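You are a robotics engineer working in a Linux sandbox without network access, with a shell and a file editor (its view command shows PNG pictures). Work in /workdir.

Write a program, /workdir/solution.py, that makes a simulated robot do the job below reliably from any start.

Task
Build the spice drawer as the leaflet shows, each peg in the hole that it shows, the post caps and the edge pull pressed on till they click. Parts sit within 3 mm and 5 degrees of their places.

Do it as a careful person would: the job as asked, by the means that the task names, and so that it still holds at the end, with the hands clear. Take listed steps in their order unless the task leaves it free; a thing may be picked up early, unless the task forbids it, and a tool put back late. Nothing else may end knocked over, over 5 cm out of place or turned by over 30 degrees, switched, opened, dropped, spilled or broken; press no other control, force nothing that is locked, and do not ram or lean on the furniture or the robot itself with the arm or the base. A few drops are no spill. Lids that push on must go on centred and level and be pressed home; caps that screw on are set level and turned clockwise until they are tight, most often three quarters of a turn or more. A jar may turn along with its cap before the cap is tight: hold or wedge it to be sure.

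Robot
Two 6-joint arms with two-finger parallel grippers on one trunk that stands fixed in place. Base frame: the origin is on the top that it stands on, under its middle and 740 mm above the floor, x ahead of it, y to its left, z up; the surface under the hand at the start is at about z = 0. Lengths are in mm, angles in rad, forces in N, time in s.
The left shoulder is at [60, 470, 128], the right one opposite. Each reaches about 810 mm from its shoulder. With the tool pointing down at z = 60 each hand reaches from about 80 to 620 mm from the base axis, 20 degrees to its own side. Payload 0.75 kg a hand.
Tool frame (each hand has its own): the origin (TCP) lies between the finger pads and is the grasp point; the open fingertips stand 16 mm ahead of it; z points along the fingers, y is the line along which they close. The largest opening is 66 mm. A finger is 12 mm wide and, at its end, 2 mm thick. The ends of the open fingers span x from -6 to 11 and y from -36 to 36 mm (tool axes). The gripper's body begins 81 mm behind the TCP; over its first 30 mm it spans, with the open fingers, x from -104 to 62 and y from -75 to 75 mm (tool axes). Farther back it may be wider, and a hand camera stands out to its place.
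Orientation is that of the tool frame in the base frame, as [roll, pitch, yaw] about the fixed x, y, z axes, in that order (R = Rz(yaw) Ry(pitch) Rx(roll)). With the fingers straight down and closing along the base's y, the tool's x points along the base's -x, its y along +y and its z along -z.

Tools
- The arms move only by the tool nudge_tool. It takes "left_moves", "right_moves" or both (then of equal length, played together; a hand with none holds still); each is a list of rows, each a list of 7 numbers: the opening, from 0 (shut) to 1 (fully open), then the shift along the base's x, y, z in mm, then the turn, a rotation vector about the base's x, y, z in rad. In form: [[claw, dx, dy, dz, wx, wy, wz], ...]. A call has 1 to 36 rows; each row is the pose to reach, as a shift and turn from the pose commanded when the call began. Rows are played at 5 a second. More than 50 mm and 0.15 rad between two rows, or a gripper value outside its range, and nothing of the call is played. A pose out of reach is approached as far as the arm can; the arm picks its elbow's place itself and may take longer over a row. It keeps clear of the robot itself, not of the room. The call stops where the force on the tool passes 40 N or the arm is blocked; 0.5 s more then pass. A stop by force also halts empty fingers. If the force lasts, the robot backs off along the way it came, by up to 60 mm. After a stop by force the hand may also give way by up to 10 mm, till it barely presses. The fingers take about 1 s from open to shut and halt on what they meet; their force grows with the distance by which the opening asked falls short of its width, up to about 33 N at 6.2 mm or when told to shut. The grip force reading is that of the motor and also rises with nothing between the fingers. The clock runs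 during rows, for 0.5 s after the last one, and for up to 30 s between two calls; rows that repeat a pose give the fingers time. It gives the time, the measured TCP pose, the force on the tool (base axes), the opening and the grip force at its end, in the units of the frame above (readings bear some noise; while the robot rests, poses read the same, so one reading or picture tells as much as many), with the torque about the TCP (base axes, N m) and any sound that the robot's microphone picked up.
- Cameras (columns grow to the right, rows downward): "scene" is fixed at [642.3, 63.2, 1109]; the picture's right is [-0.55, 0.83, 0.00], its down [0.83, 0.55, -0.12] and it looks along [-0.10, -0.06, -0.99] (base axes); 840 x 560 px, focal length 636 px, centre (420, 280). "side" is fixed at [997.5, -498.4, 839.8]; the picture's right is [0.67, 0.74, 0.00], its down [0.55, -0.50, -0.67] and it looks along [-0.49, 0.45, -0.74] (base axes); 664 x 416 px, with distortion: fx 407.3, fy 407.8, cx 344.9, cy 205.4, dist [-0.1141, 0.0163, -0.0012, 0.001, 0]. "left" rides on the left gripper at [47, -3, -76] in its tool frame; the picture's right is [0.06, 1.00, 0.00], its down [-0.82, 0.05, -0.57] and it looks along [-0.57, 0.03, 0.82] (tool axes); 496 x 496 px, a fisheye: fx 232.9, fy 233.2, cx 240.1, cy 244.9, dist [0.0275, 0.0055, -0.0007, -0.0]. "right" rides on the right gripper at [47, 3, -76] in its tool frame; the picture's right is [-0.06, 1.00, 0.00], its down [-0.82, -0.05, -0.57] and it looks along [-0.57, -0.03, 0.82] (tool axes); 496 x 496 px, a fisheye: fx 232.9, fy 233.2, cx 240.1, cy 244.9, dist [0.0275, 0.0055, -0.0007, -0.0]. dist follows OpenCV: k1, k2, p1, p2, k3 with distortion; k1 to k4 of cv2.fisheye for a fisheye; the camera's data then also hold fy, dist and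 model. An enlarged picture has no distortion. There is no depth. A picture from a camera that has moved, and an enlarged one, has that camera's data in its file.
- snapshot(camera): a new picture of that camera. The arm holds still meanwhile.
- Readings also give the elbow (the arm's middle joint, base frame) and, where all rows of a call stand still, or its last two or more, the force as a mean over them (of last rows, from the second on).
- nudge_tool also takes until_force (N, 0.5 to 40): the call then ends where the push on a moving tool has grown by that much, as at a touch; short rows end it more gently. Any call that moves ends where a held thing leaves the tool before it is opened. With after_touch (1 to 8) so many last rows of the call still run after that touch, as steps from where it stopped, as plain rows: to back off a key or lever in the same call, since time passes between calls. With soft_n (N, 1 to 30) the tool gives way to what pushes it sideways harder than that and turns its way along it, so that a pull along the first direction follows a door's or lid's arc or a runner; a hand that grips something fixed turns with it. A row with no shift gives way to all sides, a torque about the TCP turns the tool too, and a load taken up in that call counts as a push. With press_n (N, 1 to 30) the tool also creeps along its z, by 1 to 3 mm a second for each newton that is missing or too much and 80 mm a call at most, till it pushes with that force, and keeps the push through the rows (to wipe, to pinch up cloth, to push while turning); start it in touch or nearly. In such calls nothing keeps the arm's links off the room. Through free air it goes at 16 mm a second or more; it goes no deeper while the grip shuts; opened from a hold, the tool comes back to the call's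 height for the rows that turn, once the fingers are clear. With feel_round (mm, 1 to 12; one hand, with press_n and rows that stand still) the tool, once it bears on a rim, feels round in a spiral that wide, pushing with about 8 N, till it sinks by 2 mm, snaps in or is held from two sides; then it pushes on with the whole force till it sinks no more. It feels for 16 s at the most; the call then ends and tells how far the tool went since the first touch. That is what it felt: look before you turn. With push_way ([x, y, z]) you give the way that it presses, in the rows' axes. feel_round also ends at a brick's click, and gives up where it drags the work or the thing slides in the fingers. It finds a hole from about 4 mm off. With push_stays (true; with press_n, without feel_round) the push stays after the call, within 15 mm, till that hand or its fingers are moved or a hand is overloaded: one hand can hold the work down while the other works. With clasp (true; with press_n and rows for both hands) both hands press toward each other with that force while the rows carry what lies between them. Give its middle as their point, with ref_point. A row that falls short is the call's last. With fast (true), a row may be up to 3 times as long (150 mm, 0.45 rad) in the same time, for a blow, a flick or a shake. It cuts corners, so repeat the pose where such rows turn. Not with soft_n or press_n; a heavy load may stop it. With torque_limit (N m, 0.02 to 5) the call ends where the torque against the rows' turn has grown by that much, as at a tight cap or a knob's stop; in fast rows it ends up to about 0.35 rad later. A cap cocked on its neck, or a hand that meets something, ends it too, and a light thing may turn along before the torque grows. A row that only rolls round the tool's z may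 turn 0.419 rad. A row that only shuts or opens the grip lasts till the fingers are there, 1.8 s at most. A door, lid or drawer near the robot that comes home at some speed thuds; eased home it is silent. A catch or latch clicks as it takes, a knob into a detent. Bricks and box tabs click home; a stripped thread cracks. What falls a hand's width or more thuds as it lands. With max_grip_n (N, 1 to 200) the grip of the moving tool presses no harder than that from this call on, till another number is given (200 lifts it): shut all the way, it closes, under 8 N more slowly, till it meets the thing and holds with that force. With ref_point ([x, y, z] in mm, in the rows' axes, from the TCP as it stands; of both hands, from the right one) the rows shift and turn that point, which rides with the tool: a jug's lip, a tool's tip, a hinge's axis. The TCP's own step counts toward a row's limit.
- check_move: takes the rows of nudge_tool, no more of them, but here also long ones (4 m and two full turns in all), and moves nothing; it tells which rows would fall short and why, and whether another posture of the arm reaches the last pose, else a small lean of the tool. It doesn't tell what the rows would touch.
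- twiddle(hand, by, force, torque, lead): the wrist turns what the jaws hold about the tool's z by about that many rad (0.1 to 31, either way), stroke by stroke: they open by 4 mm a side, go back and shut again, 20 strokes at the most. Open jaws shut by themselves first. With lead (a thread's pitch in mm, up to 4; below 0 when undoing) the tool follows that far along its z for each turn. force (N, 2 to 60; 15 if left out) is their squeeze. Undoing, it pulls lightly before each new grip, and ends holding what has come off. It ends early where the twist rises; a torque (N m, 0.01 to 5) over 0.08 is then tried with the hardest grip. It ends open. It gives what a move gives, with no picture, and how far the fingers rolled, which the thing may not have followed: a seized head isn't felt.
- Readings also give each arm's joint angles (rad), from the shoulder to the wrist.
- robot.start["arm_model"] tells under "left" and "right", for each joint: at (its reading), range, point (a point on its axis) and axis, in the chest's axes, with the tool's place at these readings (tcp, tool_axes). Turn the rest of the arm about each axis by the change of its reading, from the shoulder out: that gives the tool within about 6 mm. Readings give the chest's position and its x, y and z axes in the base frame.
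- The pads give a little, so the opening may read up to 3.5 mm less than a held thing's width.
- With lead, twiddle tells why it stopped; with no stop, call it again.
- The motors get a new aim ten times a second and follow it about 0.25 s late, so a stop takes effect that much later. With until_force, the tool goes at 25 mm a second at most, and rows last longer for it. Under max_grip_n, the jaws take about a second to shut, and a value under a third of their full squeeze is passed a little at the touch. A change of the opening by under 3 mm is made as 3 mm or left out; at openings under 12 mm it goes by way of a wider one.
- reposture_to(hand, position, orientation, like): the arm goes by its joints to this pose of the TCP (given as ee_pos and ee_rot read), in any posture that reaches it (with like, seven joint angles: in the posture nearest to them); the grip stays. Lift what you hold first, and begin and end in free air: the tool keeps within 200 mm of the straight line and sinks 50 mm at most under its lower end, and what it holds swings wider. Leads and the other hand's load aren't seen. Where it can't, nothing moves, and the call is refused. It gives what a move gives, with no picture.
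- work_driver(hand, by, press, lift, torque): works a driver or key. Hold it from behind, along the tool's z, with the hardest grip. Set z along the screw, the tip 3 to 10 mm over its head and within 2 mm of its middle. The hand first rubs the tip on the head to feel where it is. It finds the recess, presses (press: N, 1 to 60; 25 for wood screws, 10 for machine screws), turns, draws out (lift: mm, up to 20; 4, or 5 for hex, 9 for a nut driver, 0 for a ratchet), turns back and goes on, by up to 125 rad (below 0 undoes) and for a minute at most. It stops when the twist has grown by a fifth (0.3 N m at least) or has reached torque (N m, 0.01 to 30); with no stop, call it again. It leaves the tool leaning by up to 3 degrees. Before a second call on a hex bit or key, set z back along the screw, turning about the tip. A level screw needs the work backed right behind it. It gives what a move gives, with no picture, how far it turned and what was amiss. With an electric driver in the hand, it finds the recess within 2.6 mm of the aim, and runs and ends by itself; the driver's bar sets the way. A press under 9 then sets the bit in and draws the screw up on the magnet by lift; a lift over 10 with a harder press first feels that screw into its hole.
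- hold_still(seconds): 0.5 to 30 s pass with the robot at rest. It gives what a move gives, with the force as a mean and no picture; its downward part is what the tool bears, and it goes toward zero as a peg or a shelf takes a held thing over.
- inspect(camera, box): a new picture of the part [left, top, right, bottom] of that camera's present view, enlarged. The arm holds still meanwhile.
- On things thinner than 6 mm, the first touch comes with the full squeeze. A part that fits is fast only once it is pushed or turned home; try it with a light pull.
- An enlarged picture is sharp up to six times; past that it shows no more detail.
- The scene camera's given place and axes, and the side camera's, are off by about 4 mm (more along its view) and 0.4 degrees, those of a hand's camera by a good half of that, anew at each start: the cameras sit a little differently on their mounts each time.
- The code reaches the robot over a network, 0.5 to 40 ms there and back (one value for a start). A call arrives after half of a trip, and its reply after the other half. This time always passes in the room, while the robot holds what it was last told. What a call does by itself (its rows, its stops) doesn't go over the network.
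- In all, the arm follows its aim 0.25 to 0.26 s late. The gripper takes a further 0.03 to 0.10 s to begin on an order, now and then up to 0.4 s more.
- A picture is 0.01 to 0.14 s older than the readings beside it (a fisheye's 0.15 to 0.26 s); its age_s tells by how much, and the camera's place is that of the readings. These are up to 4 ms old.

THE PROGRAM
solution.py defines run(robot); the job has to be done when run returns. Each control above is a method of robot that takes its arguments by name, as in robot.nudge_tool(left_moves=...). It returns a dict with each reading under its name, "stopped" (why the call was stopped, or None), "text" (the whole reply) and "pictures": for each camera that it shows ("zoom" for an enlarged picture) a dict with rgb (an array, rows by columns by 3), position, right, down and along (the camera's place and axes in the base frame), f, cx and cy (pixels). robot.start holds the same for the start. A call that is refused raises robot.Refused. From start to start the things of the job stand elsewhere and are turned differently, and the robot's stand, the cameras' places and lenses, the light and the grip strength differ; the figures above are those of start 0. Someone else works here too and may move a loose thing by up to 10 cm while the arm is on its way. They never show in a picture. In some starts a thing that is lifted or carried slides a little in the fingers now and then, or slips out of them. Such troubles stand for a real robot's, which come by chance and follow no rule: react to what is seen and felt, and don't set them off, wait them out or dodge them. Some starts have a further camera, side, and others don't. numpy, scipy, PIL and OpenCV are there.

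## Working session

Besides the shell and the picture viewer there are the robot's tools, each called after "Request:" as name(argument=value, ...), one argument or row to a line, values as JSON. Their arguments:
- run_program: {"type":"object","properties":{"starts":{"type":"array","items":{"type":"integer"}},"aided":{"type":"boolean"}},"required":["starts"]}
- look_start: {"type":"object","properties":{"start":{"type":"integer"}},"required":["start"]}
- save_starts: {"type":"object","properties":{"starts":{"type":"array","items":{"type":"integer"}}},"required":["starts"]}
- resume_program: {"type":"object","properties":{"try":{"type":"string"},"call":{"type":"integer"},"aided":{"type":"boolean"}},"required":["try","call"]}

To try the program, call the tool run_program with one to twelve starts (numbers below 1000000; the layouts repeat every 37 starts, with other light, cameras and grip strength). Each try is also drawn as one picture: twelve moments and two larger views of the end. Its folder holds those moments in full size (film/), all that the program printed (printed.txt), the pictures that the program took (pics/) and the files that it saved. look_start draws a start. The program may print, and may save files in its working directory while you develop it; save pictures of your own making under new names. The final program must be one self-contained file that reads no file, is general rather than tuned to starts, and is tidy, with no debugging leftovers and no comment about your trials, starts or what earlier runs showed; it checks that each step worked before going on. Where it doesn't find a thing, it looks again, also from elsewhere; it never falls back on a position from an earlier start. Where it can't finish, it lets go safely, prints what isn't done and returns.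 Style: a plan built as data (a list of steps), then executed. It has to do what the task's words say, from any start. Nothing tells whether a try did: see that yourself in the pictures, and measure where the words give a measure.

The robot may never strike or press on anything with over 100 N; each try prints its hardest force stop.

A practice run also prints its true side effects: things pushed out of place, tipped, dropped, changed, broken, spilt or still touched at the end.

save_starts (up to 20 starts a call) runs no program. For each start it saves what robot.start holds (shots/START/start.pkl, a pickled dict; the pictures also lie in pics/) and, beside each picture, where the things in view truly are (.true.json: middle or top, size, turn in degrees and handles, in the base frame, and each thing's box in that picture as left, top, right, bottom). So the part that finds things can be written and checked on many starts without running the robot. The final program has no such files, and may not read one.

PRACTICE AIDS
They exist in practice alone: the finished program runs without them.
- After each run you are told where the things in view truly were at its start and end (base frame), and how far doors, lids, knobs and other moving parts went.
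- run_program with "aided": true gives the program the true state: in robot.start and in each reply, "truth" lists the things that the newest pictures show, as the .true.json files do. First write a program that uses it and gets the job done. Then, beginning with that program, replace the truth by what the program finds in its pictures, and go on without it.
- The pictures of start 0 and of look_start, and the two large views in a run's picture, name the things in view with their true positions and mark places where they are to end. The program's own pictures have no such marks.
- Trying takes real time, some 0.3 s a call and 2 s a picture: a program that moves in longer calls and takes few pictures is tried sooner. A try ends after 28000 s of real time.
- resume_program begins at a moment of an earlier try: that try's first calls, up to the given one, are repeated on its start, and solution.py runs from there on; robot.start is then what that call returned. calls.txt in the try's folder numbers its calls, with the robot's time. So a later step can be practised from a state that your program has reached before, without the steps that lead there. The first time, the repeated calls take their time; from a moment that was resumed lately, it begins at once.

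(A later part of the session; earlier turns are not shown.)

```bash
cd /workdir; cat src/work.py
```

```text
# ---------------------------------------------------------------- fitting the parts

SEATED, POST_LEAN = (1.5, 1, 4, 2, 2, 2), 0.7


@dataclass
class Step:
    """One part to fit: its place on the drawer bottom, how it goes in, and the heights over its place at which it may catch.
    It is let go drop mm over its place; one that clicks on is brought in with its outer side lowered by the angle dip."""
    kind: Kind
    place: np.ndarray
    how: object
    ledges: tuple
    drop: float = 0.0
    dip: float = 0.0
    part: Thing = None

    def __str__(self):
        return f"the {self.kind.name} at ({self.place[0, 3]:.0f}, {self.place[1, 3]:.0f}) on the drawer bottom"

    @property
    def release(self):
        return shifted(self.place, UP * self.drop)

    @property
    def rise(self):
        return self.ledges[0] + 14 - self.drop

    @property
    def outward(self):
        return unit(np.sign(self.place[:3, 3]) * (1, 1, 0))

    def strain(self, arm, board, G):
        """What it costs an arm with these grips to dip the part."""
        dipped = turned_about(self.place, self.place[:3, 3], np.cross(UP, self.outward) * self.dip)
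        return awkwardness(arm.posture(board @ dipped @ G)) / 2 if self.dip else 0.0

    @property
    def done(self):
        return self.part is not None and self.part.fitted

    def do(self, cell):
        for fixture in cell.fixtures:
            if fixture is cell.board or any(part.holder is fixture for part in cell.loose(self.kind)):
                follow(cell, fixture)
        if not cell.loose(self.kind):
            seek(cell, self.kind, find_part)
        parts = cell.loose(self.kind)
        fit_part(cell, fetch(cell, self, [part for part in parts if part.holder is cell.board] or parts), self)

    def costs(self, cell, arm, leeway=0.0):
        """What it costs an arm to fit its load as it holds it, for each turn that leaves the part the same."""
        G = self.kind.turns @ inv(arm.load.local)
        cost = access_cost(arm, cell.board.T @ self.release @ G, arm.load_width, self.rise, RELEASE_SPREAD, cell.obstacles().at(SAME, -leeway))
        return cost + self.strain(arm, cell.board.T, G)


class Fitting:
    """An arm with a part over the place where the part belongs, and the other hand looking on.
    Offsets are poses of the part in the frame of that place; lag is how far the arm trails them on its way down."""

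    def __init__(self, cell, arm, step):
        self.cell, self.arm, self.step, self.part, self.lag = cell, arm, step, arm.load, SAME
        self.snags, self.clicks, self.engaged = 0, cell.link.clicks, False
        self.turn = np.argmin(np.minimum(step.costs(cell, arm), 50 + step.costs(cell, arm, LEEWAY)))
        self.place = step.place @ step.kind.turns[self.turn]
        self.outward = step.outward @ self.place[:3, :3]
        self.check_room()
        cell.travel_near(arm, [self.tool(at(0, 0, step.ledges[0] + extra)) for extra in (40, 30, 20, 14)])
        cell.watch(arm, self.goal @ np.array([at(0, 0, step.ledges[0] + 3), at(0, 0, step.drop)]))
        self.look(np.zeros(3))
        self.check_room()

    def check_room(self):
        if np.isinf(self.step.costs(self.cell, self.arm, LEEWAY)[self.turn]):
            raise Trouble(f"the {self.part.kind.name} can't be fitted as it lies in the fingers")

    def lowest(self, top):
        """How far down from a height the hand has room to take the part."""
        heights = np.linspace(top, self.step.drop, 30)
        tools = shifted(self.goal @ inv(self.part.local), heights[:, None] * UP)
        costs = access_cost(self.arm, tools, self.arm.load_width, 0, RELEASE_SPREAD, self.cell.obstacles())
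        return heights[np.logical_and.accumulate(np.isfinite(costs))].min(initial=top)

    @property
    def goal(self):
        return self.cell.board.T @ self.place

    @property
    def offset(self):
        return inv(self.goal) @ self.part.T

    def tool(self, offset):
        return self.goal @ inv(self.lag) @ offset @ inv(self.part.local)

    def where(self, point):
        """How far a point of the part is from where it belongs."""
        return apply(self.offset, point) - point

    def look(self, nose):
        """Measures the offset anew; but not along a panel that is engaged, as what it touches then leans with it."""
        points = np.vstack([around(apply(T, nose), 22) for T in (self.part.T, self.goal @ at(0, 0, self.step.ledges[0]))])
        held = apply(inv(self.part.local), PAD_MIDDLE[:3, 3])
        before = self.where(held)
        look_at_load(self.cell, self.arm, self.cell.drawer, points)
        if self.engaged:
            log('   held back %.1f' % (before - self.where(held))[0])  #dev
            self.arm.bias = shifted(self.arm.bias, self.goal[:3, 0] * (before - self.where(held))[0])
        state(self, 'look', nose)  #dev

    @property
    def clicked(self):
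        return self.cell.link.clicks > self.clicks

    def try_bearing(self, offsets, point, force=0.0, aside=(0, 0, 0), speed=2.0):
        """Goes through the offsets with a point of the part pressing down by a force, and aside; says whether it came through."""
        point = apply(self.part.local, point)
        return self.arm.bear([self.tool(o) for o in offsets], self.goal[:3, :3] @ aside - UP * force, point, speed) and self.arm.holds

    def bear(self, *how, **more):
        if not self.try_bearing(*how, **more):
            check_hold(self.arm)
            raise Snag(f"the {self.part.kind.name} met with too much force")

    def line_up(self, nose, start, offset, tolerance):
        """Comes from start to an offset, each time by the same way so that the joints' friction acts alike,
        till the nose is over its spot within the tolerance."""
        for attempt in range(4):
            self.bear([start], nose, speed=5)
            self.bear([offset], nose, speed=3)
            self.lag = self.offset @ inv(offset) @ self.lag
            state(self, 'lined', nose)  #dev
            if attempt == 0:
                self.look(nose)
            miss = apply(self.offset, nose) - apply(offset, nose)
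            if norm(miss * (1, 1, 0.3)) < tolerance * (1 + attempt / 4):
                return

    def peck(self, nose, ledge, offset, spots, aside, tolerance):
        """Lines the nose up over one spot after another and sets it down, till it is felt and then seen to sink past the ledge.
        offset gives the part's offset for a spot and a height of the nose."""
        for spot in spots:
            self.line_up(nose, offset(spot + aside, ledge + 10), offset(spot, ledge + 3), tolerance)
            self.bear([offset(spot, ledge - 6)], nose)
            state(self, 'felt', nose)  #dev
            if self.where(nose)[2] < ledge - 2.5:
                self.look(nose)
                if self.where(nose)[2] < ledge - 2.5:
                    return
        raise Snag(f"the {self.part.kind.name} didn't find its way in")

    def check_seat(self, height, *points):
        for point in points:
            miss = self.where(point)
            if miss[2] > height or norm(miss[:2]) > 8 or self.offset[2, 2] < np.cos(10 * DEG):
                raise Snag(f"the {self.part.kind.name} didn't go home")

    def draw_out(self):
        """Sets the part straight where it is, so that it doesn't take its neighbours along, and lifts it clear."""
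        self.arm.relax()
        self.look(np.zeros(3))
        self.lag, self.engaged = SAME, False
        heights = [max(self.where(nose)[2] for nose in self.part.kind.noses), self.step.ledges[0] + 14]
        self.bear([at(0, 0, height) for height in (heights[0], max(heights))], np.zeros(3), speed=3)


def state(job, tag, nose=(0, 0, 0)):  #dev
    log('  ', tag, job.where(nose), 'tilt', vec(job.offset)[3:], 'F', np.array(job.arm.reading('wrist_force')), 'call', CALLS[0])  #dev


def push_in(job):
    """Pegs and posts: pecks at the hole till the part goes in, and presses it home."""
    ledge = job.step.ledges[0]
    nose = np.array([0, 0, -ledge])
    sideways = unit(np.cross(UP, job.arm.T[:3, 3] - job.arm.shoulder)) @ job.goal[:3, :3]
    spots = [rot_z(2.4 * k + job.snags)[:2, 0] * max(0, (0.3 + 0.15 * job.snags) * (k - 1)) for k in range(7)]
    job.peck(nose, ledge, lambda spot, height: at(*spot, height), spots, 4 * sideways[:2], 0.45)
    for force in (6.0, 10.0):
        job.bear([at(0, 0, 2)], nose, force)
        state(job, 'home', nose)  #dev
        job.look(nose)
        if job.where(nose)[2] < 1.2:
            break
    job.check_seat(5, nose)


def slide_in(job):
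    """Panels: at each ledge, pecks in first the end that is nearer the fingers and then the other;
    then lowers the part as far as it goes and the hand has room. From there it slides home by its weight."""
    ledges, middle = job.step.ledges, apply(inv(job.part.local), (0, 0, 0))
    first, second = sorted(job.part.kind.noses, key=lambda nose: norm(nose - middle))
    along, length = unit(first - second), norm(first - second)
    across = np.cross(UP, along)
    spots = np.array([0, 0, 1, -1, 2, -2, 3, -3]) * (0.7 + 0.2 * job.snags)
    if not job.step.drop:
        spots = (spots + POST_LEAN) * (job.outward @ across)

    def ends(aside, height, other_aside, other_height, shift):
        turning = (across * (other_height - height) - UP * (other_aside - aside)) / length
        return shifted(turned_about(SAME, first, turning), across * aside + UP * height + along * shift)

    for ledge, shift in zip(ledges, (2.2, 1.0)):
        job.peck(first, ledge, lambda spot, height: ends(spot, height, spot, ledge + 7, -shift), spots, 4, 0.6)
        job.engaged = True
        job.bear([ends(0, ledge - 6, 0, ledge + 9, shift)], first)
        job.peck(second, ledge, lambda spot, height: ends(0, ledge - 7, spot, height, shift), spots, 4, 0.6)
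        job.bear([at(0, 0, ledge - 11)], middle)
        job.look(first)
        job.check_seat(ledge - 5, first, second)
    height = ledges[-1] - 11
    lowest = job.lowest(height)
    log('   lowest %.0f' % lowest, vec(job.part.local @ job.arm.grasp))  #dev
    while height > lowest and job.where(middle)[2] < height + 6:
        height = max(height - 15, lowest)
        job.bear([at(0, 0, height)], middle, speed=4)
        state(job, 'lower', first)  #dev
    if not height:
        job.bear([SAME], middle, 2.0)
    job.look(first)
    job.check_seat(ledges[-1] - 5, first, second)


def hook_over(job, nose, slant=SAME):
    """Dips a rim over the outer side of its seat, draws it in against that side, and levels it till the inner rim drops too."""
    ledge, out = job.step.ledges[0], job.outward

    def dipped(aside, height, share=1.0):
        return shifted(turned_about(SAME, nose, np.cross(UP, out) * job.step.dip * share) @ slant, out * aside + UP * height)

    job.arm.go(job.tool(dipped(0, ledge + 14, 0.5)), speed=8)
    job.look(nose)
    job.arm.go(job.tool(dipped(5, ledge + 6)), speed=3)
    state(job, 'near', nose)  #dev
    weight = 1.2 + job.snags
    job.bear([dipped(5, ledge)], nose, weight)
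    state(job, 'down', nose)  #dev
    for pull in (2.0, 3.0):
        job.bear([dipped(-3, ledge)], nose, weight, -pull * out)
        state(job, 'drawn', nose)  #dev
        job.bear([dipped(-3, ledge, -0.2)], nose, weight + 0.3, -pull * out)
        state(job, 'level', nose)  #dev
        job.bear([dipped(0, ledge - 4, 0)], nose, weight + 0.8)
        state(job, 'back', nose)  #dev
        if job.where(nose)[2] > ledge - 3:
            job.look(nose)
        if job.where(nose)[2] < ledge - 3 or job.clicked:
            return
        weight += 0.8
    raise Snag(f"the {job.part.kind.name} didn't slip over its seat")


def press_home(job):
    """Presses harder and harder, keeping the part centred, till it clicks or the fingers can do no more."""
    aside, middle = np.zeros(2), np.zeros(3)
    for force in range(4, 37, 4):
        if job.clicked or job.arm.reading("wrist_force")[2] > 28 or not job.try_bearing([at(*aside, 1)], middle, force):
            break
        aside -= 0.7 * job.where(middle)[:2]
        state(job, 'force %d' % force)  #dev
    job.arm.relax()
    if job.arm.holds and not job.clicked:
        job.look(middle)
        job.check_seat(5, middle)


def cap_on(job):
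    hook_over(job, np.array([0, 0, -job.step.ledges[0]]))
    press_home(job)


def pull_on(job):
    """Sets the pull astride the front with one end low, slides that end against the end of the notch, and lowers the other."""
    along = np.array([0, 1, 0]) * np.sign((inv(job.goal) @ job.arm.T)[1, 2] + 1e-9) * -1
    end = 40 * along
    slant = shifted(turned_about(SAME, end, np.cross(UP, along) * 4 * DEG), -4 * along)
    hook_over(job, end - UP * job.step.ledges[0], slant)
    job.bear([slant], end, 2.0)
    state(job, 'sunk', end)  #dev
    job.look(end)
    job.bear([shifted(slant, 6 * along)], end, 1.5, 1.5 * along)
    state(job, 'slid', end)  #dev
    job.bear([pose(2 * along)], np.zeros(3), 2.0, 1.0 * along)
    state(job, 'flat', end)  #dev
    job.look(end)
    press_home(job)


def press_down(cell, point, proud, most):
    """Presses a point of the drawer that stands proud with shut fingertips, harder and harder up to a force, or till something clicks."""
    cell.park()
    heading, pitch, roll = (a.ravel() for a in np.meshgrid(np.arange(-180, 180, 10) * DEG, np.arange(0.2, 1.05, 0.1), (0, np.pi)))
    tips = np.c_[np.where(roll, -3.5, 7), 0 * roll, 16 + 0 * roll]
    tools = tool_pose(point, heading, pitch) @ rot_z(roll) @ pose(-tips)
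    costs = {arm: access_cost(arm, shifted(tools, UP * (8 - proud)), 0, 30 + proud, 0, cell.obstacles()) + 2 * pitch for arm in cell.arms}
    arm = min(costs, key=lambda arm: costs[arm].min())
    if np.isinf(costs[arm].min()):
        return
    tool, tip, clicks = tools[costs[arm].argmin()], tips[costs[arm].argmin()], cell.link.clicks
    arm.grip(0)
    cell.travel_near(arm, [shifted(tool, UP * height) for height in (60, 35)])
    cell.believe(cell.from_hands({arm: around(point, 60)}, {}, cell.drawer))
    arrive(arm, shifted(tool, UP * 6), shifted(tool, UP * 20), 1.5)
    for force in np.arange(3, most + 1, 5):
        if cell.link.clicks > clicks or not arm.bear([shifted(tool, -UP * proud)], -UP * force, tip, speed=2):
            break
        log('   press', force, apply(arm.T, tip) - point, np.array(arm.reading('wrist_force')))  #dev
        tool = shifted(tool, -0.7 * (apply(arm.T, tip) - point) * (1, 1, 0))
    arm.relax()
    arm.go(shifted(tool, UP * 30), speed=6)
    arm.grip(66)


def top_of(part, T):
    """Where to press on a part at T: the middle of its top, or for a panel a point towards its higher end."""
    low, high = part.kind.shape.bounds
    reach = 0.6 * high[0] * np.sign(T[2, 0]) if part.kind.long else 0
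    return apply(T, (reach, 0, high[2]))


def check_fit(cell, arm, part, height):
    """Looks how a part that has been let go at a height sits, and presses it down if it stands proud;
    if it isn't in its place even then, it counts as loose again."""
    place = part.T
    points = np.vstack([part.corners, around(shifted(place, UP * height)[:3, 3], 35)])
    offsets = offset_grid((6, 2), (6, 2), (8 + height / 2, 2), (6, 3), (6, 2), 0) + (0, 0, 4 + height / 2, 0, 0, 0)
    for presses in range(3):
        body = cell.from_hands({arm: points, arm.other: points}, {part: SEATED}, cell.drawer, offsets)[part]
        miss = as_vector(inv(place) @ body.T)
        log('  seat', part.kind.name, '%.2f/%d' % (body.score, body.count), vec(inv(place) @ body.T))  #dev
        if body.score < SEEN:
            cell.forget(part)
            break
        centred = norm(miss[:2]) < 4.5 and norm(miss[3:]) < 8 * DEG
        if centred and miss[2] < 2.8:
            return
        if presses == 2 or not centred:
            part.put(body.T, cell.board)
            part.fitted = False
            break
        posts = {arm: arm.read_joints() for arm in cell.arms}
        press_down(cell, top_of(part, body.T), miss[2], 13)
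        cell.park()
        for watcher, post in posts.items():
            cell.travel(watcher, post)
    raise Trouble(f"the {part.kind.name} didn't stay in its place")


def fit_part(cell, arm, step):
    """Fits the part that a hand holds, starting afresh where it snags; lets go and checks how it sits."""
    job = Fitting(cell, arm, step)
    while True:
        try:
            step.how(job)
            break
        except Snag as snag:
            log('SNAG', snag, 'call', CALLS[0])  #dev
            job.snags += 1
            job.draw_out()
            if job.snags == 3:
                raise snag
            job.check_room()
    step.part, job.part.fitted, height = job.part, True, max(0, job.where(step.kind.shape.middle)[2])
    release(cell, arm, job.goal, cell.board, 3.0 if step.how is push_in else 0.0)
    check_fit(cell, arm, job.part, height)
    if step.dip and not job.clicked:
        press_down(cell, top_of(job.part, job.goal), 0, 43)
    cell.park(arm.other, arm)


def share_caps(cell):
    """Passes caps across the bare drawer bottom till each hand has two on its own side of the table."""
    for _ in range(8):
        follow(cell, cell.board)
        caps = cell.loose(CAP_KIND)
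        passing = [cap for cap in caps if cap.holder is cell.board]
        own = {arm: [cap for cap in caps if cap not in passing and cap.T[1, 3] * arm.side > 0] for arm in cell.arms}
        taker = min(own, key=lambda arm: len(own[arm]))
        if passing:
            poses, room = table_spots(cell, passing[0], taker, CAP_KIND.rests[:1])
            costs = [access_cost(taker, poses @ tool_pose((0, 0, 20), 0, pitch), 66, LIFT, 0, cell.obstacles()) for pitch in (0, 0.9)]
            parts, T = passing, poses[np.argmin(np.minimum(costs, 20).sum(0) - room / 10 + 100 * (room < 15))]
        elif len(own[taker.other]) > 2:
            parts, T = own[taker.other], cell.board.T @ at(-30, np.clip(apply(inv(cell.board.T), cell.board.T[:3, 3] * (1, 0, 1))[1], -90, 90), 8.1)
        else:
            return
        step = Step(CAP_KIND, inv(cell.board.T) @ T, None, (18,))
        arm = fetch(cell, step, parts)
        put_down(cell, arm, T @ CAP_KIND.turns[step.costs(cell, arm).argmin()])
        cell.park()


# ---------------------------------------------------------------- sliding the drawer within reach

FINGERTIP, SQUEEZE = np.array([0.0, 0.0, 14.0]), 6.5


def stances(cell, steps):
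    """Poses for the drawer near the one it first had, with a cost for how hard the steps that are left would be there; the best first."""
    start = cell.board.T
    poses = np.array([start] + [pose((x, y, 0)) @ cell.home @ rot_z(degrees * DEG)
                                for x in (0, -10, -20, -30) for y in range(-24, 25, 12) for degrees in range(-24, 25, 3)])
    others = Blocks.joined([t.kind.shape.blocks.at(t.T) for t in cell.things if cell.board not in (t, t.holder)])
    room = np.min([BOTTOM.blocks.at(np.array([blend(start, T, s) for T in poses])).clearance(others) for s in (0.5, 1)], 0)
    distance, angle = np.array([gap(start, T) for T in poses]).T
    cost = np.where(distance + angle > 1e-3, 1 + 2 * ramp(room, 10, 4) + 100 * (room < 3) + distance / 40 + angle, 0)
    built = [BOTTOM.blocks]
    for step in steps:
        if not step.done:
            G, width, weakness = step.kind.grips
            G = (step.kind.turns[:, None] @ G).reshape(-1, 4, 4)
            width, weakness = np.tile(width, len(step.kind.turns)), np.tile(weakness + step.kind.blindness(), len(step.kind.turns))
            some = cell.random.permutation(np.flatnonzero((G[:, 2, 2] < 0) & (weakness < 4)))[:500]
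            weakness = weakness[some] + tightness(step.release @ G[some], width[some], RELEASE_SPREAD, Blocks.joined(built))
            grips = Grips(None, G[some], width[some], weakness).sample(120)
            least = np.min([(reach_cost(arm, poses[:, None] @ step.release @ grips.G, step.rise) + step.strain(arm, poses[:, None], grips.G)
                             + grips.cost).min(1) for arm in cell.arms], 0)
            cost += np.minimum(least, 10) ** 2 / 4
        built.append(step.kind.shape.blocks.at(step.place))
    log('  stance', vec(inv(start) @ poses[cost.argmin()]), '%.1f' % cost.min(), 'room %.1f' % room[cost.argmin()], 'as is %.1f' % cost[(distance + angle).argmin()])  #dev
    return poses[np.argsort(cost)]


def pinch_poses(cell, goal):
    """For each hand, the tool's pose on the drawer bottom with its shut fingers just off the side edge; None if there is no room."""
    board, holds = cell.board, {}
    heading, pitch, roll = (a.ravel() for a in np.meshgrid(np.arange(-180, 180, 10) * DEG, np.arange(0.1, 1.05, 0.1), (0, np.pi)))
    skew = 40 * np.clip(yaw_of(inv(board.T) @ goal) / (10 * DEG), -1, 1)
    for arm, side in zip(cell.arms, SIDE.values()):
        tools = np.concatenate([tool_pose((x - side * skew, 148 * side, -10), heading, pitch) @ rot_z(roll) @ pose(-FINGERTIP) for x in (-40, -15, 10)])
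        own = Blocks.joined([t.kind.shape.blocks.at(t.local if t.fitted else SAME) for t in cell.drawer])
        cost = tightness(shifted(tools, (0, 4 * side, 0)), np.zeros(len(tools)), 0, own) + 6 * (tools[:, 1, 2] * side + 0.45) ** 2
        cost += np.max([access_cost(arm, blend(board.T, goal, s) @ tools, 0, 40, 0, cell.obstacles(*cell.drawer)) for s in (0, 0.5, 1)], 0)
        if np.isinf(cost.min()):
            return None
        holds[arm] = tools[cost.argmin()]
        log('  pinch', arm.hand, '%.1f' % cost.min(), apply(tools[cost.argmin()], FINGERTIP), tools[cost.argmin()][:3, 2] * 10)  #dev
    return holds


def slide_drawer(cell, goal, holds):
    """Pinches the drawer bottom by its side edges between both hands' fingertips and slides it to a new pose."""
    board, start = cell.board, cell.board.T
    for arm, hold in holds.items():
        beside = start @ shifted(hold, (0, 4 * arm.side, 0))
        arm.grip(0)
        cell.travel_near(arm, [beside @ at(0, 0, -back) for back in (70, STAND_OFF)])
        cell.believe(cell.from_hands({arm: around(apply(beside, FINGERTIP), 60)}, {}, cell.drawer + cell.fixtures))
        arm.go(beside @ at(0, 0, -STAND_OFF), beside, speed=6)
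    drag = {arm: np.zeros(3) for arm in holds}

    def push(way, squeeze):
        aims = {arm: arm.aims_along(arm.joints_for(way @ hold), drag[arm] - way[:, :3, 1] * arm.side * squeeze, FINGERTIP) for arm, hold in holds.items()}
        ran = play(cell.link, aims)
        log('  tips', [apply(inv(way[-1]) @ arm.T, FINGERTIP) for arm in holds], [np.array(arm.reading('wrist_force')) for arm in holds], [d.copy() for d in drag.values()])  #dev
        return ran

    holds = {arm: shifted(hold, (0, -6 * arm.side, 0)) for arm, hold in holds.items()}
    for squeeze in (1.0, SQUEEZE / 2, SQUEEZE):
        if not push(np.array([start] * 6), squeeze):
            raise Trouble("the arms met something as they took hold of the drawer bottom")
        if squeeze == SQUEEZE / 2:
            holds = {arm: inv(start) @ arm.T for arm in holds}
    tips, done = np.array([apply(hold, FINGERTIP) for hold in holds.values()]), 0.0
    for share in (0.2, 0.5, 0.8, 1, 1, 1):
        meant = blend(start, goal, share)
        ran = push(np.array([blend(start, goal, s) for s in np.linspace(done, share, 9)[1:]] + [meant]), SQUEEZE)
        now = np.array([apply(inv(meant) @ arm.T, FINGERTIP) for arm in holds])
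        if abs(norm(now[0] - now[1]) - norm(tips[0] - tips[1])) > 14 or np.abs(now[:, 2] - tips[:, 2]).max() > 10:
            raise Trouble("the drawer bottom slipped from between the fingertips")
        swing = rot_z(np.cross(unit(tips[0] - tips[1]), unit(now[0] - now[1]))[2])
        board.put(meant @ shifted(swing, (now - apply(swing, tips)).mean(0) * (1, 1, 0)))
        distance, angle = gap(board.T, goal)
        log('  slid', share, vec(inv(meant) @ board.T))  #dev
        if not ran or distance < 3 and angle < DEG:
            break
        for arm, tip in zip(holds, tips):
            drag[arm][:2] += 0.8 * np.linalg.solve(arm.give(FINGERTIP)[:2, :2], (apply(meant, tip) - apply(board.T, tip))[:2])
            drag[arm] *= min(1, 0.6 * SQUEEZE / max(norm(drag[arm]), 1e-9))
        done = share
    play(cell.link, {arm: arm.slack_aims() for arm in holds})
    for arm in holds:
        aside = shifted(arm.T, board.T[:3, 1] * 5 * arm.side)
        arm.go(aside, aside @ at(0, 0, -STAND_OFF), speed=6)
    cell.park()
    log('  believed', vec(inv(goal) @ board.T))  #dev
    look_round(cell)
    log('  seen', vec(inv(goal) @ board.T))  #dev


def bring_within_reach(cell, steps):
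    """Slides the drawer, if need be, to where the steps that are left can best be done."""
    for _ in range(3):
        for goal in stances(cell, steps)[:12]:
            if max(gap(goal, cell.board.T)) < 1e-3:
                return
            holds = pinch_poses(cell, goal)
            if holds:
                slide_drawer(cell, goal, holds)
                break
```

```bash
cd /workdir; cat src/carry.py src/main.py src/kinds.py
```

```text
# ---------------------------------------------------------------- picking up, passing and carrying

NEARBY, ASIDE = offset_grid((6, 1), (6, 1), (4, 2), 0, 0, (2, 2)), offset_grid(0, (6, 1), (4, 2), 0, 0, (2, 1))
SLID, HELD_OUT = offset_grid((24, 2), 0, (24, 2), 0, (40, 2), 0), offset_grid((8, 1), (8, 1), (8, 1), 0, 0, 0)


def arrive(arm, T, start, tolerance):
    """Comes slowly from start to a tool pose, and once more with its miss made up if that is too large."""
    aim = T
    for _ in range(3):
        arm.go(shifted(start, aim[:3, 3] - T[:3, 3]), speed=12)
        arm.go(aim, speed=5)
        miss = arm.T[:3, 3] - T[:3, 3]
        if (np.abs(miss @ T[:3, :3]) < tolerance).all():
            return
        aim = shifted(aim, -0.5 * miss)


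def lay_on_pads(arm):
    """Takes the faces of what a hand holds to lie flat on the pads, wherever it has slid between them."""
    arm.load.local = small_pose(as_vector(arm.load.local @ arm.grasp) * (1, 0, 1, 0, 1, 0)) @ inv(arm.grasp)


def close_on(arm, part, grip):
    arm.grip(0, rows=2)
    log('  closed', arm.hand[0], arm.width, 'off', vec(inv(arm.T) @ part.T @ grip.G), 'F', arm.reading('grasp_force'))  #dev
    if not -4 < arm.width - grip.width < 2.5:
        part.kind.shun(grip.G)
        arm.grip(grip.width + PICK_SPREAD)
        arm.stand()
        arm.go(arm.T @ at(0, 0, -STAND_OFF), speed=8)
        raise Trouble(f"the fingers didn't close on the {part.kind.name}")
    arm.stand()
    part.put(part.T, arm)
    arm.load, arm.load_width, arm.grasp = part, grip.width, grip.G
    lay_on_pads(arm)


def check_hold(arm):
    if not arm.holds:
        raise Trouble(f"the {arm.load.kind.name} slipped out of the fingers")


def reach_for(cell, part, grip):
    """Brings the open fingers round a part."""
    arm = grip.arm
    arm.grip(grip.width + PICK_SPREAD)
    near = part.T @ grip.G @ at(0, 0, -STAND_OFF)
    cell.travel_near(arm, [near @ at(0, 0, -40), shifted(near, 40 * UP), shifted(near @ at(0, 0, -15), 15 * UP), near])
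    sigma = EDGE_ON if part.kind.long else LEANING if part.kind in (PEG_KIND, POST_KIND) else STANDING
    for offsets in (ASIDE if part.kind.long else NEARBY, None):
        bodies = cell.from_hands({arm: around((part.T @ grip.G)[:3, 3], 35)}, {part: sigma}, cell.fixtures, offsets)
        if bodies[part].score < SEEN:
            cell.forget(part)
            raise Trouble(f"the {part.kind.name} isn't where it was")
        cell.believe(bodies, [part])
        if offsets is not None:
            if part.kind.marks and turn_about_if_wrong(cell, part, cell.last_views):
                raise Trouble(f"the {part.kind.name} stands the other way round")
            arm.go(part.T @ grip.G @ at(0, 0, -STAND_OFF), speed=12)
    arrive(arm, part.T @ grip.G, part.T @ grip.G @ at(0, 0, -20), (2.0, 2.5, 2.0))


def pick_up(cell, part, grip):
    try:
        reach_for(cell, part, grip)
    except Trouble:
        part.kind.shun(grip.G)
        raise
    close_on(grip.arm, part, grip)
    grip.arm.go(shifted(grip.arm.T, UP * LIFT), speed=6)
    check_hold(grip.arm)
    cell.back_off(grip.arm)


def look_at_load(cell, arm, used, points):
    """Has both hands measure how a part lies in the fingers of one, and where it is among the used things."""
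    part = arm.load
    check_hold(arm)
    lay_on_pads(arm)
    bodies = cell.from_hands({arm: points, arm.other: np.vstack([points, part.corners])}, {part: HELD}, used, SLID)
    if bodies[part].score < SEEN:
        raise Trouble(f"the {part.kind.name} can't be made out in the fingers")
    cell.believe(bodies, [part])


def hold_out(cell, part, meeting):
    cell.travel(part.holder, meeting @ inv(part.local))
    check_hold(part.holder)


def pass_over(cell, part, meeting, grip):
    giver, taker = part.holder, grip.arm
    hold_out(cell, part, meeting)
    taker.grip(grip.width + PASS_SPREAD)
    near = part.T @ grip.G @ at(0, 0, -STAND_OFF)
    cell.travel_near(taker, [near @ at(0, 0, -35), near @ at(0, 0, -15), near])
    sigma = (1.5, 5, 1.5, 2, 0.7, 2) if part.kind.long else (5, 5, 5, 2, 2, 2)
    for offsets in (HELD_OUT * (0.25, 1, 0.25, 1, 1, 1) if part.kind.long else HELD_OUT, None):
        body = cell.from_hands({taker: around((part.T @ grip.G)[:3, 3], 35)}, {part: sigma}, (), offsets)[part]
        check_hold(giver)
        if body.score < SEEN:
            raise Trouble(f"the {part.kind.name} can't be made out for the hand-over")
        taker.bias = squared_up(part.T @ inv(body.T) @ taker.bias)
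        if offsets is not None:
            taker.go(part.T @ grip.G @ at(0, 0, -STAND_OFF + 8), speed=12)
    arrive(taker, part.T @ grip.G, part.T @ grip.G @ at(0, 0, -20), (1.5, 2.5, 1.5))
    close_on(taker, part, grip)
    giver.load = None
    giver.relax()
    giver.grip(giver.load_width + RELEASE_SPREAD, rows=2)
    giver.stand()
    giver.go(giver.T @ at(0, 0, -STAND_OFF - 15), speed=10)
    check_hold(taker)
    cell.park(giver)


def find_route(cell, step, parts):
    """The part in a hand, or else the best of these parts at rest, and the way for it to the hand that can do the step."""
    kind = step.kind

    @functools.cache
    def last_grips(*but):
        ends = {arm: grips_at(arm, kind, cell.board.T @ step.release, step.rise, RELEASE_SPREAD, cell.obstacles(*but), kind.blindness()) for arm in cell.arms}
        for arm in ends:
            ends[arm].cost += step.strain(arm, cell.board.T, ends[arm].G)
        return ends

    for arm in cell.arms:
        if arm.load:
            grip = Grips(arm, inv(arm.load.local)[None], np.array([arm.load_width]), np.zeros(1))
            return arm.load, best_route(kind, [Route(step.costs(cell, arm).min(), [grip[0]], [])], [grip], last_grips(), cell.obstacles())
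    best = None, Route(np.inf, [], [])
    for most in (1, 3):
        for part in parts:
            ends = last_grips(part) if cell.in_the_way(part) else last_grips()
            best = min(best, (part, route_from_rest(kind, part.T, ends, cell.obstacles(part), most)), key=lambda way: way[1].cost)
            if best[1].cost < 1:
                break
        if np.isfinite(best[1].cost):
            break
    return best


def fetch(cell, step, parts):
    """Gets one of the parts into the hand that can do the step; gives that arm."""
    part, route = find_route(cell, step, parts)
    if route.meetings and isinstance(part.holder, Arm):
        hold_out(cell, part, route.meetings[0])
        cell.watch(part.holder, part.T[None])
        look_at_load(cell, part.holder, (), part.corners)
        cell.park(part.holder.other)
        part, route = find_route(cell, step, parts)
    if np.isinf(route.cost):
        raise NoWay(f"there is no way to get the {step.kind.name} to its place")
    log(' route %.1f' % route.cost, part.T[:3, 3], [(g.arm.hand[0], g.G[:3, 3], 'h%.0f p%.2f r%d' % (np.arctan2(g.G[1, 2], g.G[0, 2]) / DEG, np.arccos(-g.G[2, 2]), g.G[2, 0] > 0)) for g in route.grips])  #dev
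    if not isinstance(part.holder, Arm):
        pick_up(cell, part, route.grips[0])
    for meeting, grip in zip(route.meetings, route.grips[1:]):
        pass_over(cell, part, meeting, grip)
    return part.holder


def table_spots(cell, part, arm, rests):
    """Poses in which a part could rest on the table on an arm's side and in view from above, and how far each is from all other things."""
    grid = np.meshgrid(np.arange(220, 621, 40), arm.side * np.arange(180, 501, 40), np.arange(-150, 181, 30) * DEG)
    x, y, yaw = (a.ravel() for a in grid)
    poses = np.concatenate([pose(np.c_[x, y, 0 * x]) @ rot_z(yaw) @ rest for rest in rests])
    poses[:, 2, 3] = -(poses[:, 2, :3] @ part.kind.shape.corners.T).min(1)
    lens = cell.link.lenses["scene"]
    poses = poses[lens.inside(lens.project(apply(inv(cell.scene), poses[:, :3, 3])), 35)]
    others = Blocks.joined([ROBOT_FRAME] + [t.kind.shape.blocks.at(t.T) for t in cell.things if t is not part])
    return poses, part.kind.shape.blocks.at(poses).clearance(others, 70.0)


def set_down(cell, arm):
    """Lays what a hand holds on a free spot of the table, as flat as it can."""
    part = arm.load
    poses, room = table_spots(cell, part, arm, part.kind.rests + [pose(R=part.T[:3, :3])])
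    cost = access_cost(arm, poses @ inv(part.local), arm.load_width, LIFT, RELEASE_SPREAD, cell.obstacles())
    put_down(cell, arm, poses[np.argmin(np.minimum(cost, 1e3) + 1e3 * (room < 15) - room / 30 + np.linspace(0, 5, len(poses)))])


def put_down(cell, arm, T):
    tool = T @ inv(arm.load.local)
    cell.travel_near(arm, [shifted(tool, UP * height) for height in (60, LIFT)])
    check_hold(arm)
    arm.bear([shifted(tool, UP * 8)], np.zeros(3), np.zeros(3), speed=8)
    arm.bear([tool], -2 * UP, np.zeros(3), speed=3)
    release(cell, arm, T, cell.support(T[:3, 3]))


def release(cell, arm, T, holder, weight=0.0):
    """Opens the fingers, as wide as there is room for, on a part that is held down at T with a weight, and draws them back."""
    arm.relax(weight)
    part, arm.load = arm.load, None
    part.put(T, holder)
    widths = np.minimum(66, arm.load_width + np.array([26, 20, 14, RELEASE_SPREAD]))
    way = arm.T @ np.array([at(0, 0, -share * STAND_OFF) for share in (0, 0.4, 1)])
    room = np.array([hand_blocks(width, arm.load_width).at(way).clearance(cell.obstacles(part), 4.0).min() for width in widths])
    arm.grip(widths[np.argmax(room > room[-1] - 0.5)], rows=2)
    arm.go(way[-1], speed=7)


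# ---------------------------------------------------------------- the job

ATTEMPTS = 6


@dataclass
class Chore:
    """A step that fits no part."""
    aim: str
    action: object
    done: bool = False

    def __str__(self):
        return self.aim

    def do(self, cell):
        self.action(cell)
        self.done = True


def plan(holes):
    """The leaflet's steps; places are in the frame of the drawer bottom, with x to its front."""
    corners = [at(108, -128), at(108, 128, 0, 90), at(-108, -128, 0, -90), at(-108, 128, 0, 180)]
    uprights = [Step(PEG_KIND, at(x, y), push_in, (11.2,)) for x, y in holes] + [Step(POST_KIND, corner, push_in, (13.7,)) for corner in corners]
    rest = [Step(RIBBED_KIND, at(0, -128), slide_in, (80,)),
            Step(PLAIN_KIND, at(0, 128), slide_in, (80,)),
            Step(FRONT_KIND, at(108.4, 0, 0, 90), slide_in, (80,)),
            Step(BACK_KIND, at(-108, 0, 0, -90), slide_in, (80,)),
            Step(LONG_KIND, at(-2.5, 0, 0, 180), slide_in, (70, 52), drop=10),
            *[Step(SHORT_KIND, at(x, -64, 0, 90), slide_in, (70, 53), drop=10) for x in (-35, 35)],
            *[Step(CAP_KIND, shifted(corner, UP * POST_HEIGHT), cap_on, (8,), dip=10 * DEG) for corner in corners],
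            Step(PULL_KIND, at(108, 0, NOTCH_HEIGHT), pull_on, (10,), dip=5 * DEG)]
    return [Chore("the caps laid out", share_caps),
            Chore("the drawer bottom within reach", lambda cell: bring_within_reach(cell, uprights + rest)), *uprights,
            Chore("the drawer within reach", lambda cell: bring_within_reach(cell, rest)), *rest, Chore("a last look", look_round)]


def take_stock(cell):
    """Finds everything on the table and calibrates the arms; gives the holes for the pegs."""
    clear_the_view(cell)
    cell.board = seek(cell, BOTTOM_KIND, find_board)
    seek(cell, LEAFLET_KIND, find_leaflet)
    seek(cell, RACK_KIND, find_holder, RACK_TOP, 3)
    seek(cell, TRAY_KIND, find_holder, TRAY_TOP, 8)
    look_round(cell)
    for arm in cell.arms:
        insist(cell, calibrate, arm)
    for kind in STOCK:
        if cell.lacks(kind):
            seek(cell, kind, find_part)
    return seek(cell, LEAFLET_KIND, read_leaflet)


def withdraw(cell):
    """Takes the strain off the arms and brings them out of the way, with what they still hold."""
    for arm in cell.arms:
        arm.relax()
        if arm.load and not arm.holds:
            cell.forget(arm.load)
            arm.load = None
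        if not arm.load and arm.width > 66 * arm.claw + 2:
            arm.grip(arm.width + RELEASE_SPREAD, rows=2)
        cell.back_off(arm)
    cell.park()


def insist(cell, action, *more):
    """Tries an action till it works, taking stock anew after each trouble."""
    for attempt in range(1, ATTEMPTS + 1):
        try:
            if attempt > 1:
                withdraw(cell)
                look_round(cell)
            return action(cell, *more)
        except Trouble as trouble:
            log('TROUBLE', trouble, 'call', CALLS[0])  #dev
            tripped(cell)  #dev
            if attempt == ATTEMPTS:
                raise
            print(f"Trying again, as {trouble}.")


def advance(cell, steps):
    """Does the first step that isn't done; that may be an earlier one whose part has come loose."""
    step = next(step for step in steps if not step.done)
    if any(arm.load and arm.load.kind is not getattr(step, "kind", None) for arm in cell.arms):
        let_go(cell)
    try:
        step.do(cell)
    except NoWay:
        if any(arm.load for arm in cell.arms):
            let_go(cell)
        else:
            bring_within_reach(cell, [s for s in steps if isinstance(s, Step)])
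        raise


def let_go(cell):
    withdraw(cell)
    for arm in cell.arms:
        if arm.load:
            set_down(cell, arm)
    cell.park()


def run(robot):
    cell, steps = Cell(robot), None
    try:
        steps = plan(take_stock(cell))
        for _ in range(len(steps) + ATTEMPTS):
            if not all(step.done for step in steps):
                insist(cell, advance, steps)
    except Trouble as trouble:
        print(f"Stopped, as {trouble}.")
        try:
            let_go(cell)
        except Trouble as more:
            print(f"The hands couldn't be cleared, as {more}.")
    undone = ["the whole drawer"] if steps is None else [str(step) for step in steps if not step.done]
    print("Not done: " + "; ".join(undone) if undone else "The spice drawer is built.")


# ---------------------------------------------------------------- the hand and the ways to hold each kind of part

FINGER_SLICES = (0, 5, 11, 18, 28, 42, 62, 97)
HAND_BODY = [box(-20, 33, -75, 75, -112, -81), box(36, 64, -18, 18, -100, -74), box(-104, -60, -25, 25, -145, -85),
             box(-30, 35, -40, 40, -225, -112)]
LINKS = [Shape(boxes, spacing=1e3) for boxes in ([square(22, 170, 300), box(-30, 80, -52, 52, 270, 330)],
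                                                 [box(-25, 25, -50, 50, -25, 55), box(-20, 20, -27, 27, 55, 200)], [box(-25, 25, -40, 40, -110, 22)])]
HAND_CAMERA = np.array([47.0, 0.0, -76.0])
PAD = np.array([(x, 0, z) for x in np.arange(-3, 8, 2.5) for z in np.arange(-5, 16, 2.5)])
PAD_MIDDLE = at(2, 0, 6)
OPEN_FINGERS = Lines([line for s in (-1, 1) for line in [((8, s * 36.6, 15), (14.7, s * 46.2, -14)), ((-4.4, s * 34.3, 14), (-11.8, s * 34.3, -30)),
                                                         ((-3, s * 34.1, 16), (5, s * 32.5, 16))]])


def finger_boxes(opening, closing=None):
    """The two tapering fingers in the tool's frame; with closing, all the room that they sweep as they shut to that width."""
    inner = (opening if closing is None else closing) / 2
    return [box(-4.2 - 0.168 * far, 7.6 + 0.24 * far, s * inner, s * (opening / 2 + min(2.5 + 0.33 * far, 26)), 16 - far, 16 - near)
            for s in (-1, 1) for near, far in zip(FINGER_SLICES, FINGER_SLICES[1:])]


def hand_blocks(opening, closing=None, margin=4.0):
    return Blocks.joined([Blocks.of(finger_boxes(opening, closing)), Blocks.of(HAND_BODY, margin)])


def link_poses(shoulder, q):
    _, upper, elbow, fore, _, _ = arm_frames(shoulder, q)
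    return upper @ rot_y(-ELBOW_SET), elbow, fore


def link_blocks(shoulder, q):
    return Blocks.joined([shape.blocks.at(T) for shape, T in zip(LINKS, link_poses(shoulder, q))])


@dataclass
class Faces:
    """Two opposite faces to grip: the middle plane (x and z of frame), its outline, and where on it the pads may lie."""
    frame: np.ndarray
    width: float
    outline: tuple
    xs: tuple
    zs: tuple
    least_cover: float = 0.55
    cost: float = 0.0
    margin: float = 4.0


class Kind:
    """A kind of thing: its shape and colour, the turns that leave it the same, its grips, the noses that go in first,
    the ways it can rest on a top, and the marks that tell one of its faces from the opposite one."""

    def __init__(self, name, shape, colour=None, faces=(), turns=1, lever=40.0, noses=((0, 0, -15),), rests=(SAME,), marks=None, margin=0.0):
        self.name, self.shape, self.colour, self.faces = name, shape, colour, faces
        self.lever, self.marks, self.margin = lever, marks, margin
        self.rests = [shifted(R, -UP * apply(R, shape.corners)[:, 2].min()) for R in rests]
        self.long = np.ptp(shape.corners, axis=0).max() > 100
        self.turns, self.noses = rot_z(np.arange(turns) * 2 * np.pi / turns), np.array(noses, float)
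        self._grips = None

    def blindness(self):
        """A cost for each grip with which the hand's camera can't see past the fingers to any of the noses."""
        back = inv(self.grips[0])
        rays = self.noses @ back[:, :3, :3].transpose(0, 2, 1) + back[:, None, :3, 3] - HAND_CAMERA
        angle = np.arctan2(-rays[..., 0], rays[..., 2]) / DEG
        return 2 * (ramp(angle, 15, 27) + ramp(angle, -12, -24)).min(1)

    @property
    def grips(self):
        """Tool poses in the part's frame, with the width of each grip and a cost for its weakness."""
        if self._grips is None:
            self._grips = [np.concatenate(column) for column in zip(*map(self._grips_on, self.faces))]
        return self._grips

    def shun(self, G):
        """Makes the grips that are like one that failed cost more."""
        grips, _, cost = self.grips
        D = inv(self.turns @ G)[:, None] @ grips
        cost += 1.5 * np.exp(-(norm(D[..., :3, 3]) / 20) ** 2 - (4 - np.einsum("...ii", D)) / 0.3 ** 2).max(0)

    def _grips_on(self, faces):
        x, z, angle, roll = (a.ravel() for a in np.meshgrid(faces.xs, faces.zs, np.arange(-180, 180, 7.5) * DEG, (0, np.pi)))
        G = pose(np.c_[x, 0 * x, z]) @ rot_y(angle) @ rot_z(roll) @ inv(PAD_MIDDLE)
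        P = G[:, None, :3, 3] + PAD @ G[:, :3, :3].transpose(0, 2, 1)
        x0, x1, z0, z1 = faces.outline
        cover = ((P[..., 0] > x0) & (P[..., 0] < x1) & (P[..., 2] > z0) & (P[..., 2] < z1)).mean(1)
        G, cover = faces.frame @ G[cover >= faces.least_cover], cover[cover >= faces.least_cover]
        hand = hand_blocks(faces.width + 20, faces.width + 1.6)
        hand.half = hand.half + np.multiply(faces.margin, (1, 0, 1))
        free = hand.at(G).clearance(self.shape.blocks, 1.0) > 0
        off_centre = norm((G @ PAD_MIDDLE)[:, :3, 3] - self.shape.middle)
        return G[free], np.full(free.sum(), faces.width), (faces.cost + 2 * (1 - cover) ** 2 + (off_centre / self.lever) ** 2)[free]


def panel_kind(name, shape, colour, turns=1, lever=60.0):
    """A panel is held by its faces; one that lies flat, by a pair of ribs or, if it is low enough, by its edges."""
    length, half, height = shape.boxes[0, 1]
    xs = np.arange(-8 * ((length - 14) // 8), length - 13, 8)
    faces = [Faces(SAME, 2 * half, (-length, length, 0, height), xs[(np.abs(xs) < 50) | (xs % 16 == 0)], (height - 20, height - 13, height - 7, 12))]
    ribs = [b for b in shape.boxes if b[1, 2] == RIB_HEIGHT]
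    for x in [rib[1, 0] + 3.5 for rib in ribs[::2]]:
        faces.append(Faces(at(x, half + 2.5) @ QUARTER, 15, (-2.5, 2.5, 0, RIB_HEIGHT), (8.5, 9.5), (27, 35, 43), 0.1, 1.0, 0.5))
    if height < 56:
        faces.append(Faces(at(0, 0, height / 2) @ LYING, height, (-length, length, -3, 3), (-24, 0, 24), (-9, 9), 0.1, 2.0, 0.5))
    return Kind(name, shape, colour, faces, turns, lever, [(-length, 0, 0), (length, 0, 0)], (SAME, LYING), Shape(ribs) if ribs else None)


QUARTER, LYING, UPSIDE_DOWN = rot_z(np.pi / 2), rot_x(np.pi / 2), rot_x(np.pi)
PEG_KIND = Kind("peg", PEG, "green", [Faces(SAME, 18, (-9, 9, 0, 55), [0], range(10, 51, 8), 0.7),
                                      Faces(SAME, 18, (-9, 9, 0, 55), (-7, -4, 4, 7), (12, 26, 42), 0.5, 1.5)], turns=24, rests=(SAME, LYING))
POST_KIND = Kind("post", POST, "grey", [Faces(F, 22, (-11, 11, 0, 80), *where) for F in (SAME, QUARTER)
                                        for where in [([0], range(12, 73, 10), 0.8), ((-4, 4), (42, 62), 0.6, 1.5)]],
                 lever=50.0, rests=LYING @ rot_z(np.arange(4) * np.pi / 2))
CAP_KIND = Kind("cap", CAP, "black", [Faces(SAME, 28.5, (-14, 14, -8, 4), range(-9, 10, 3), (-2, 3, 5.5), 0.25),
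                                      Faces(SAME, 28.5, (-14, 14, -8, 4), (-14, -12, 12, 14), (-2, 1), 0.33, 1.0)],
                turns=4, lever=12.0, noses=[(0, 0, -25)], rests=(SAME, LYING), marks=CAP_HOLLOW)
PULL_KIND = Kind("edge pull", PULL, "brass", [Faces(at(9.1, 0) @ QUARTER, 40.6, (-40, 40, -6, 2.6), range(-32, 33, 8), (0, 2, 4), 0.25)],
                 noses=[(0, -40, -15), (0, 40, -15)], rests=(SAME, UPSIDE_DOWN))
FRONT_KIND = panel_kind("oak front panel", FRONT, "oak", lever=40.0)
BACK_KIND = panel_kind("back panel", BACK, "grey")
RIBBED_KIND = panel_kind("ribbed side panel", RIBBED, "grey")
PLAIN_KIND = panel_kind("plain side panel", PLAIN, "grey", turns=2)
LONG_KIND = panel_kind("long divider", LONG, "yellow")
SHORT_KIND = panel_kind("short divider", SHORT, "yellow", turns=2)
BOTTOM_KIND, TRAY_KIND, RACK_KIND = Kind("drawer bottom", BOTTOM), Kind("tray", TRAY), Kind("rack", RACK)
LEAFLET_KIND = Kind("leaflet", LEAFLET, "grey", margin=8.0)
```

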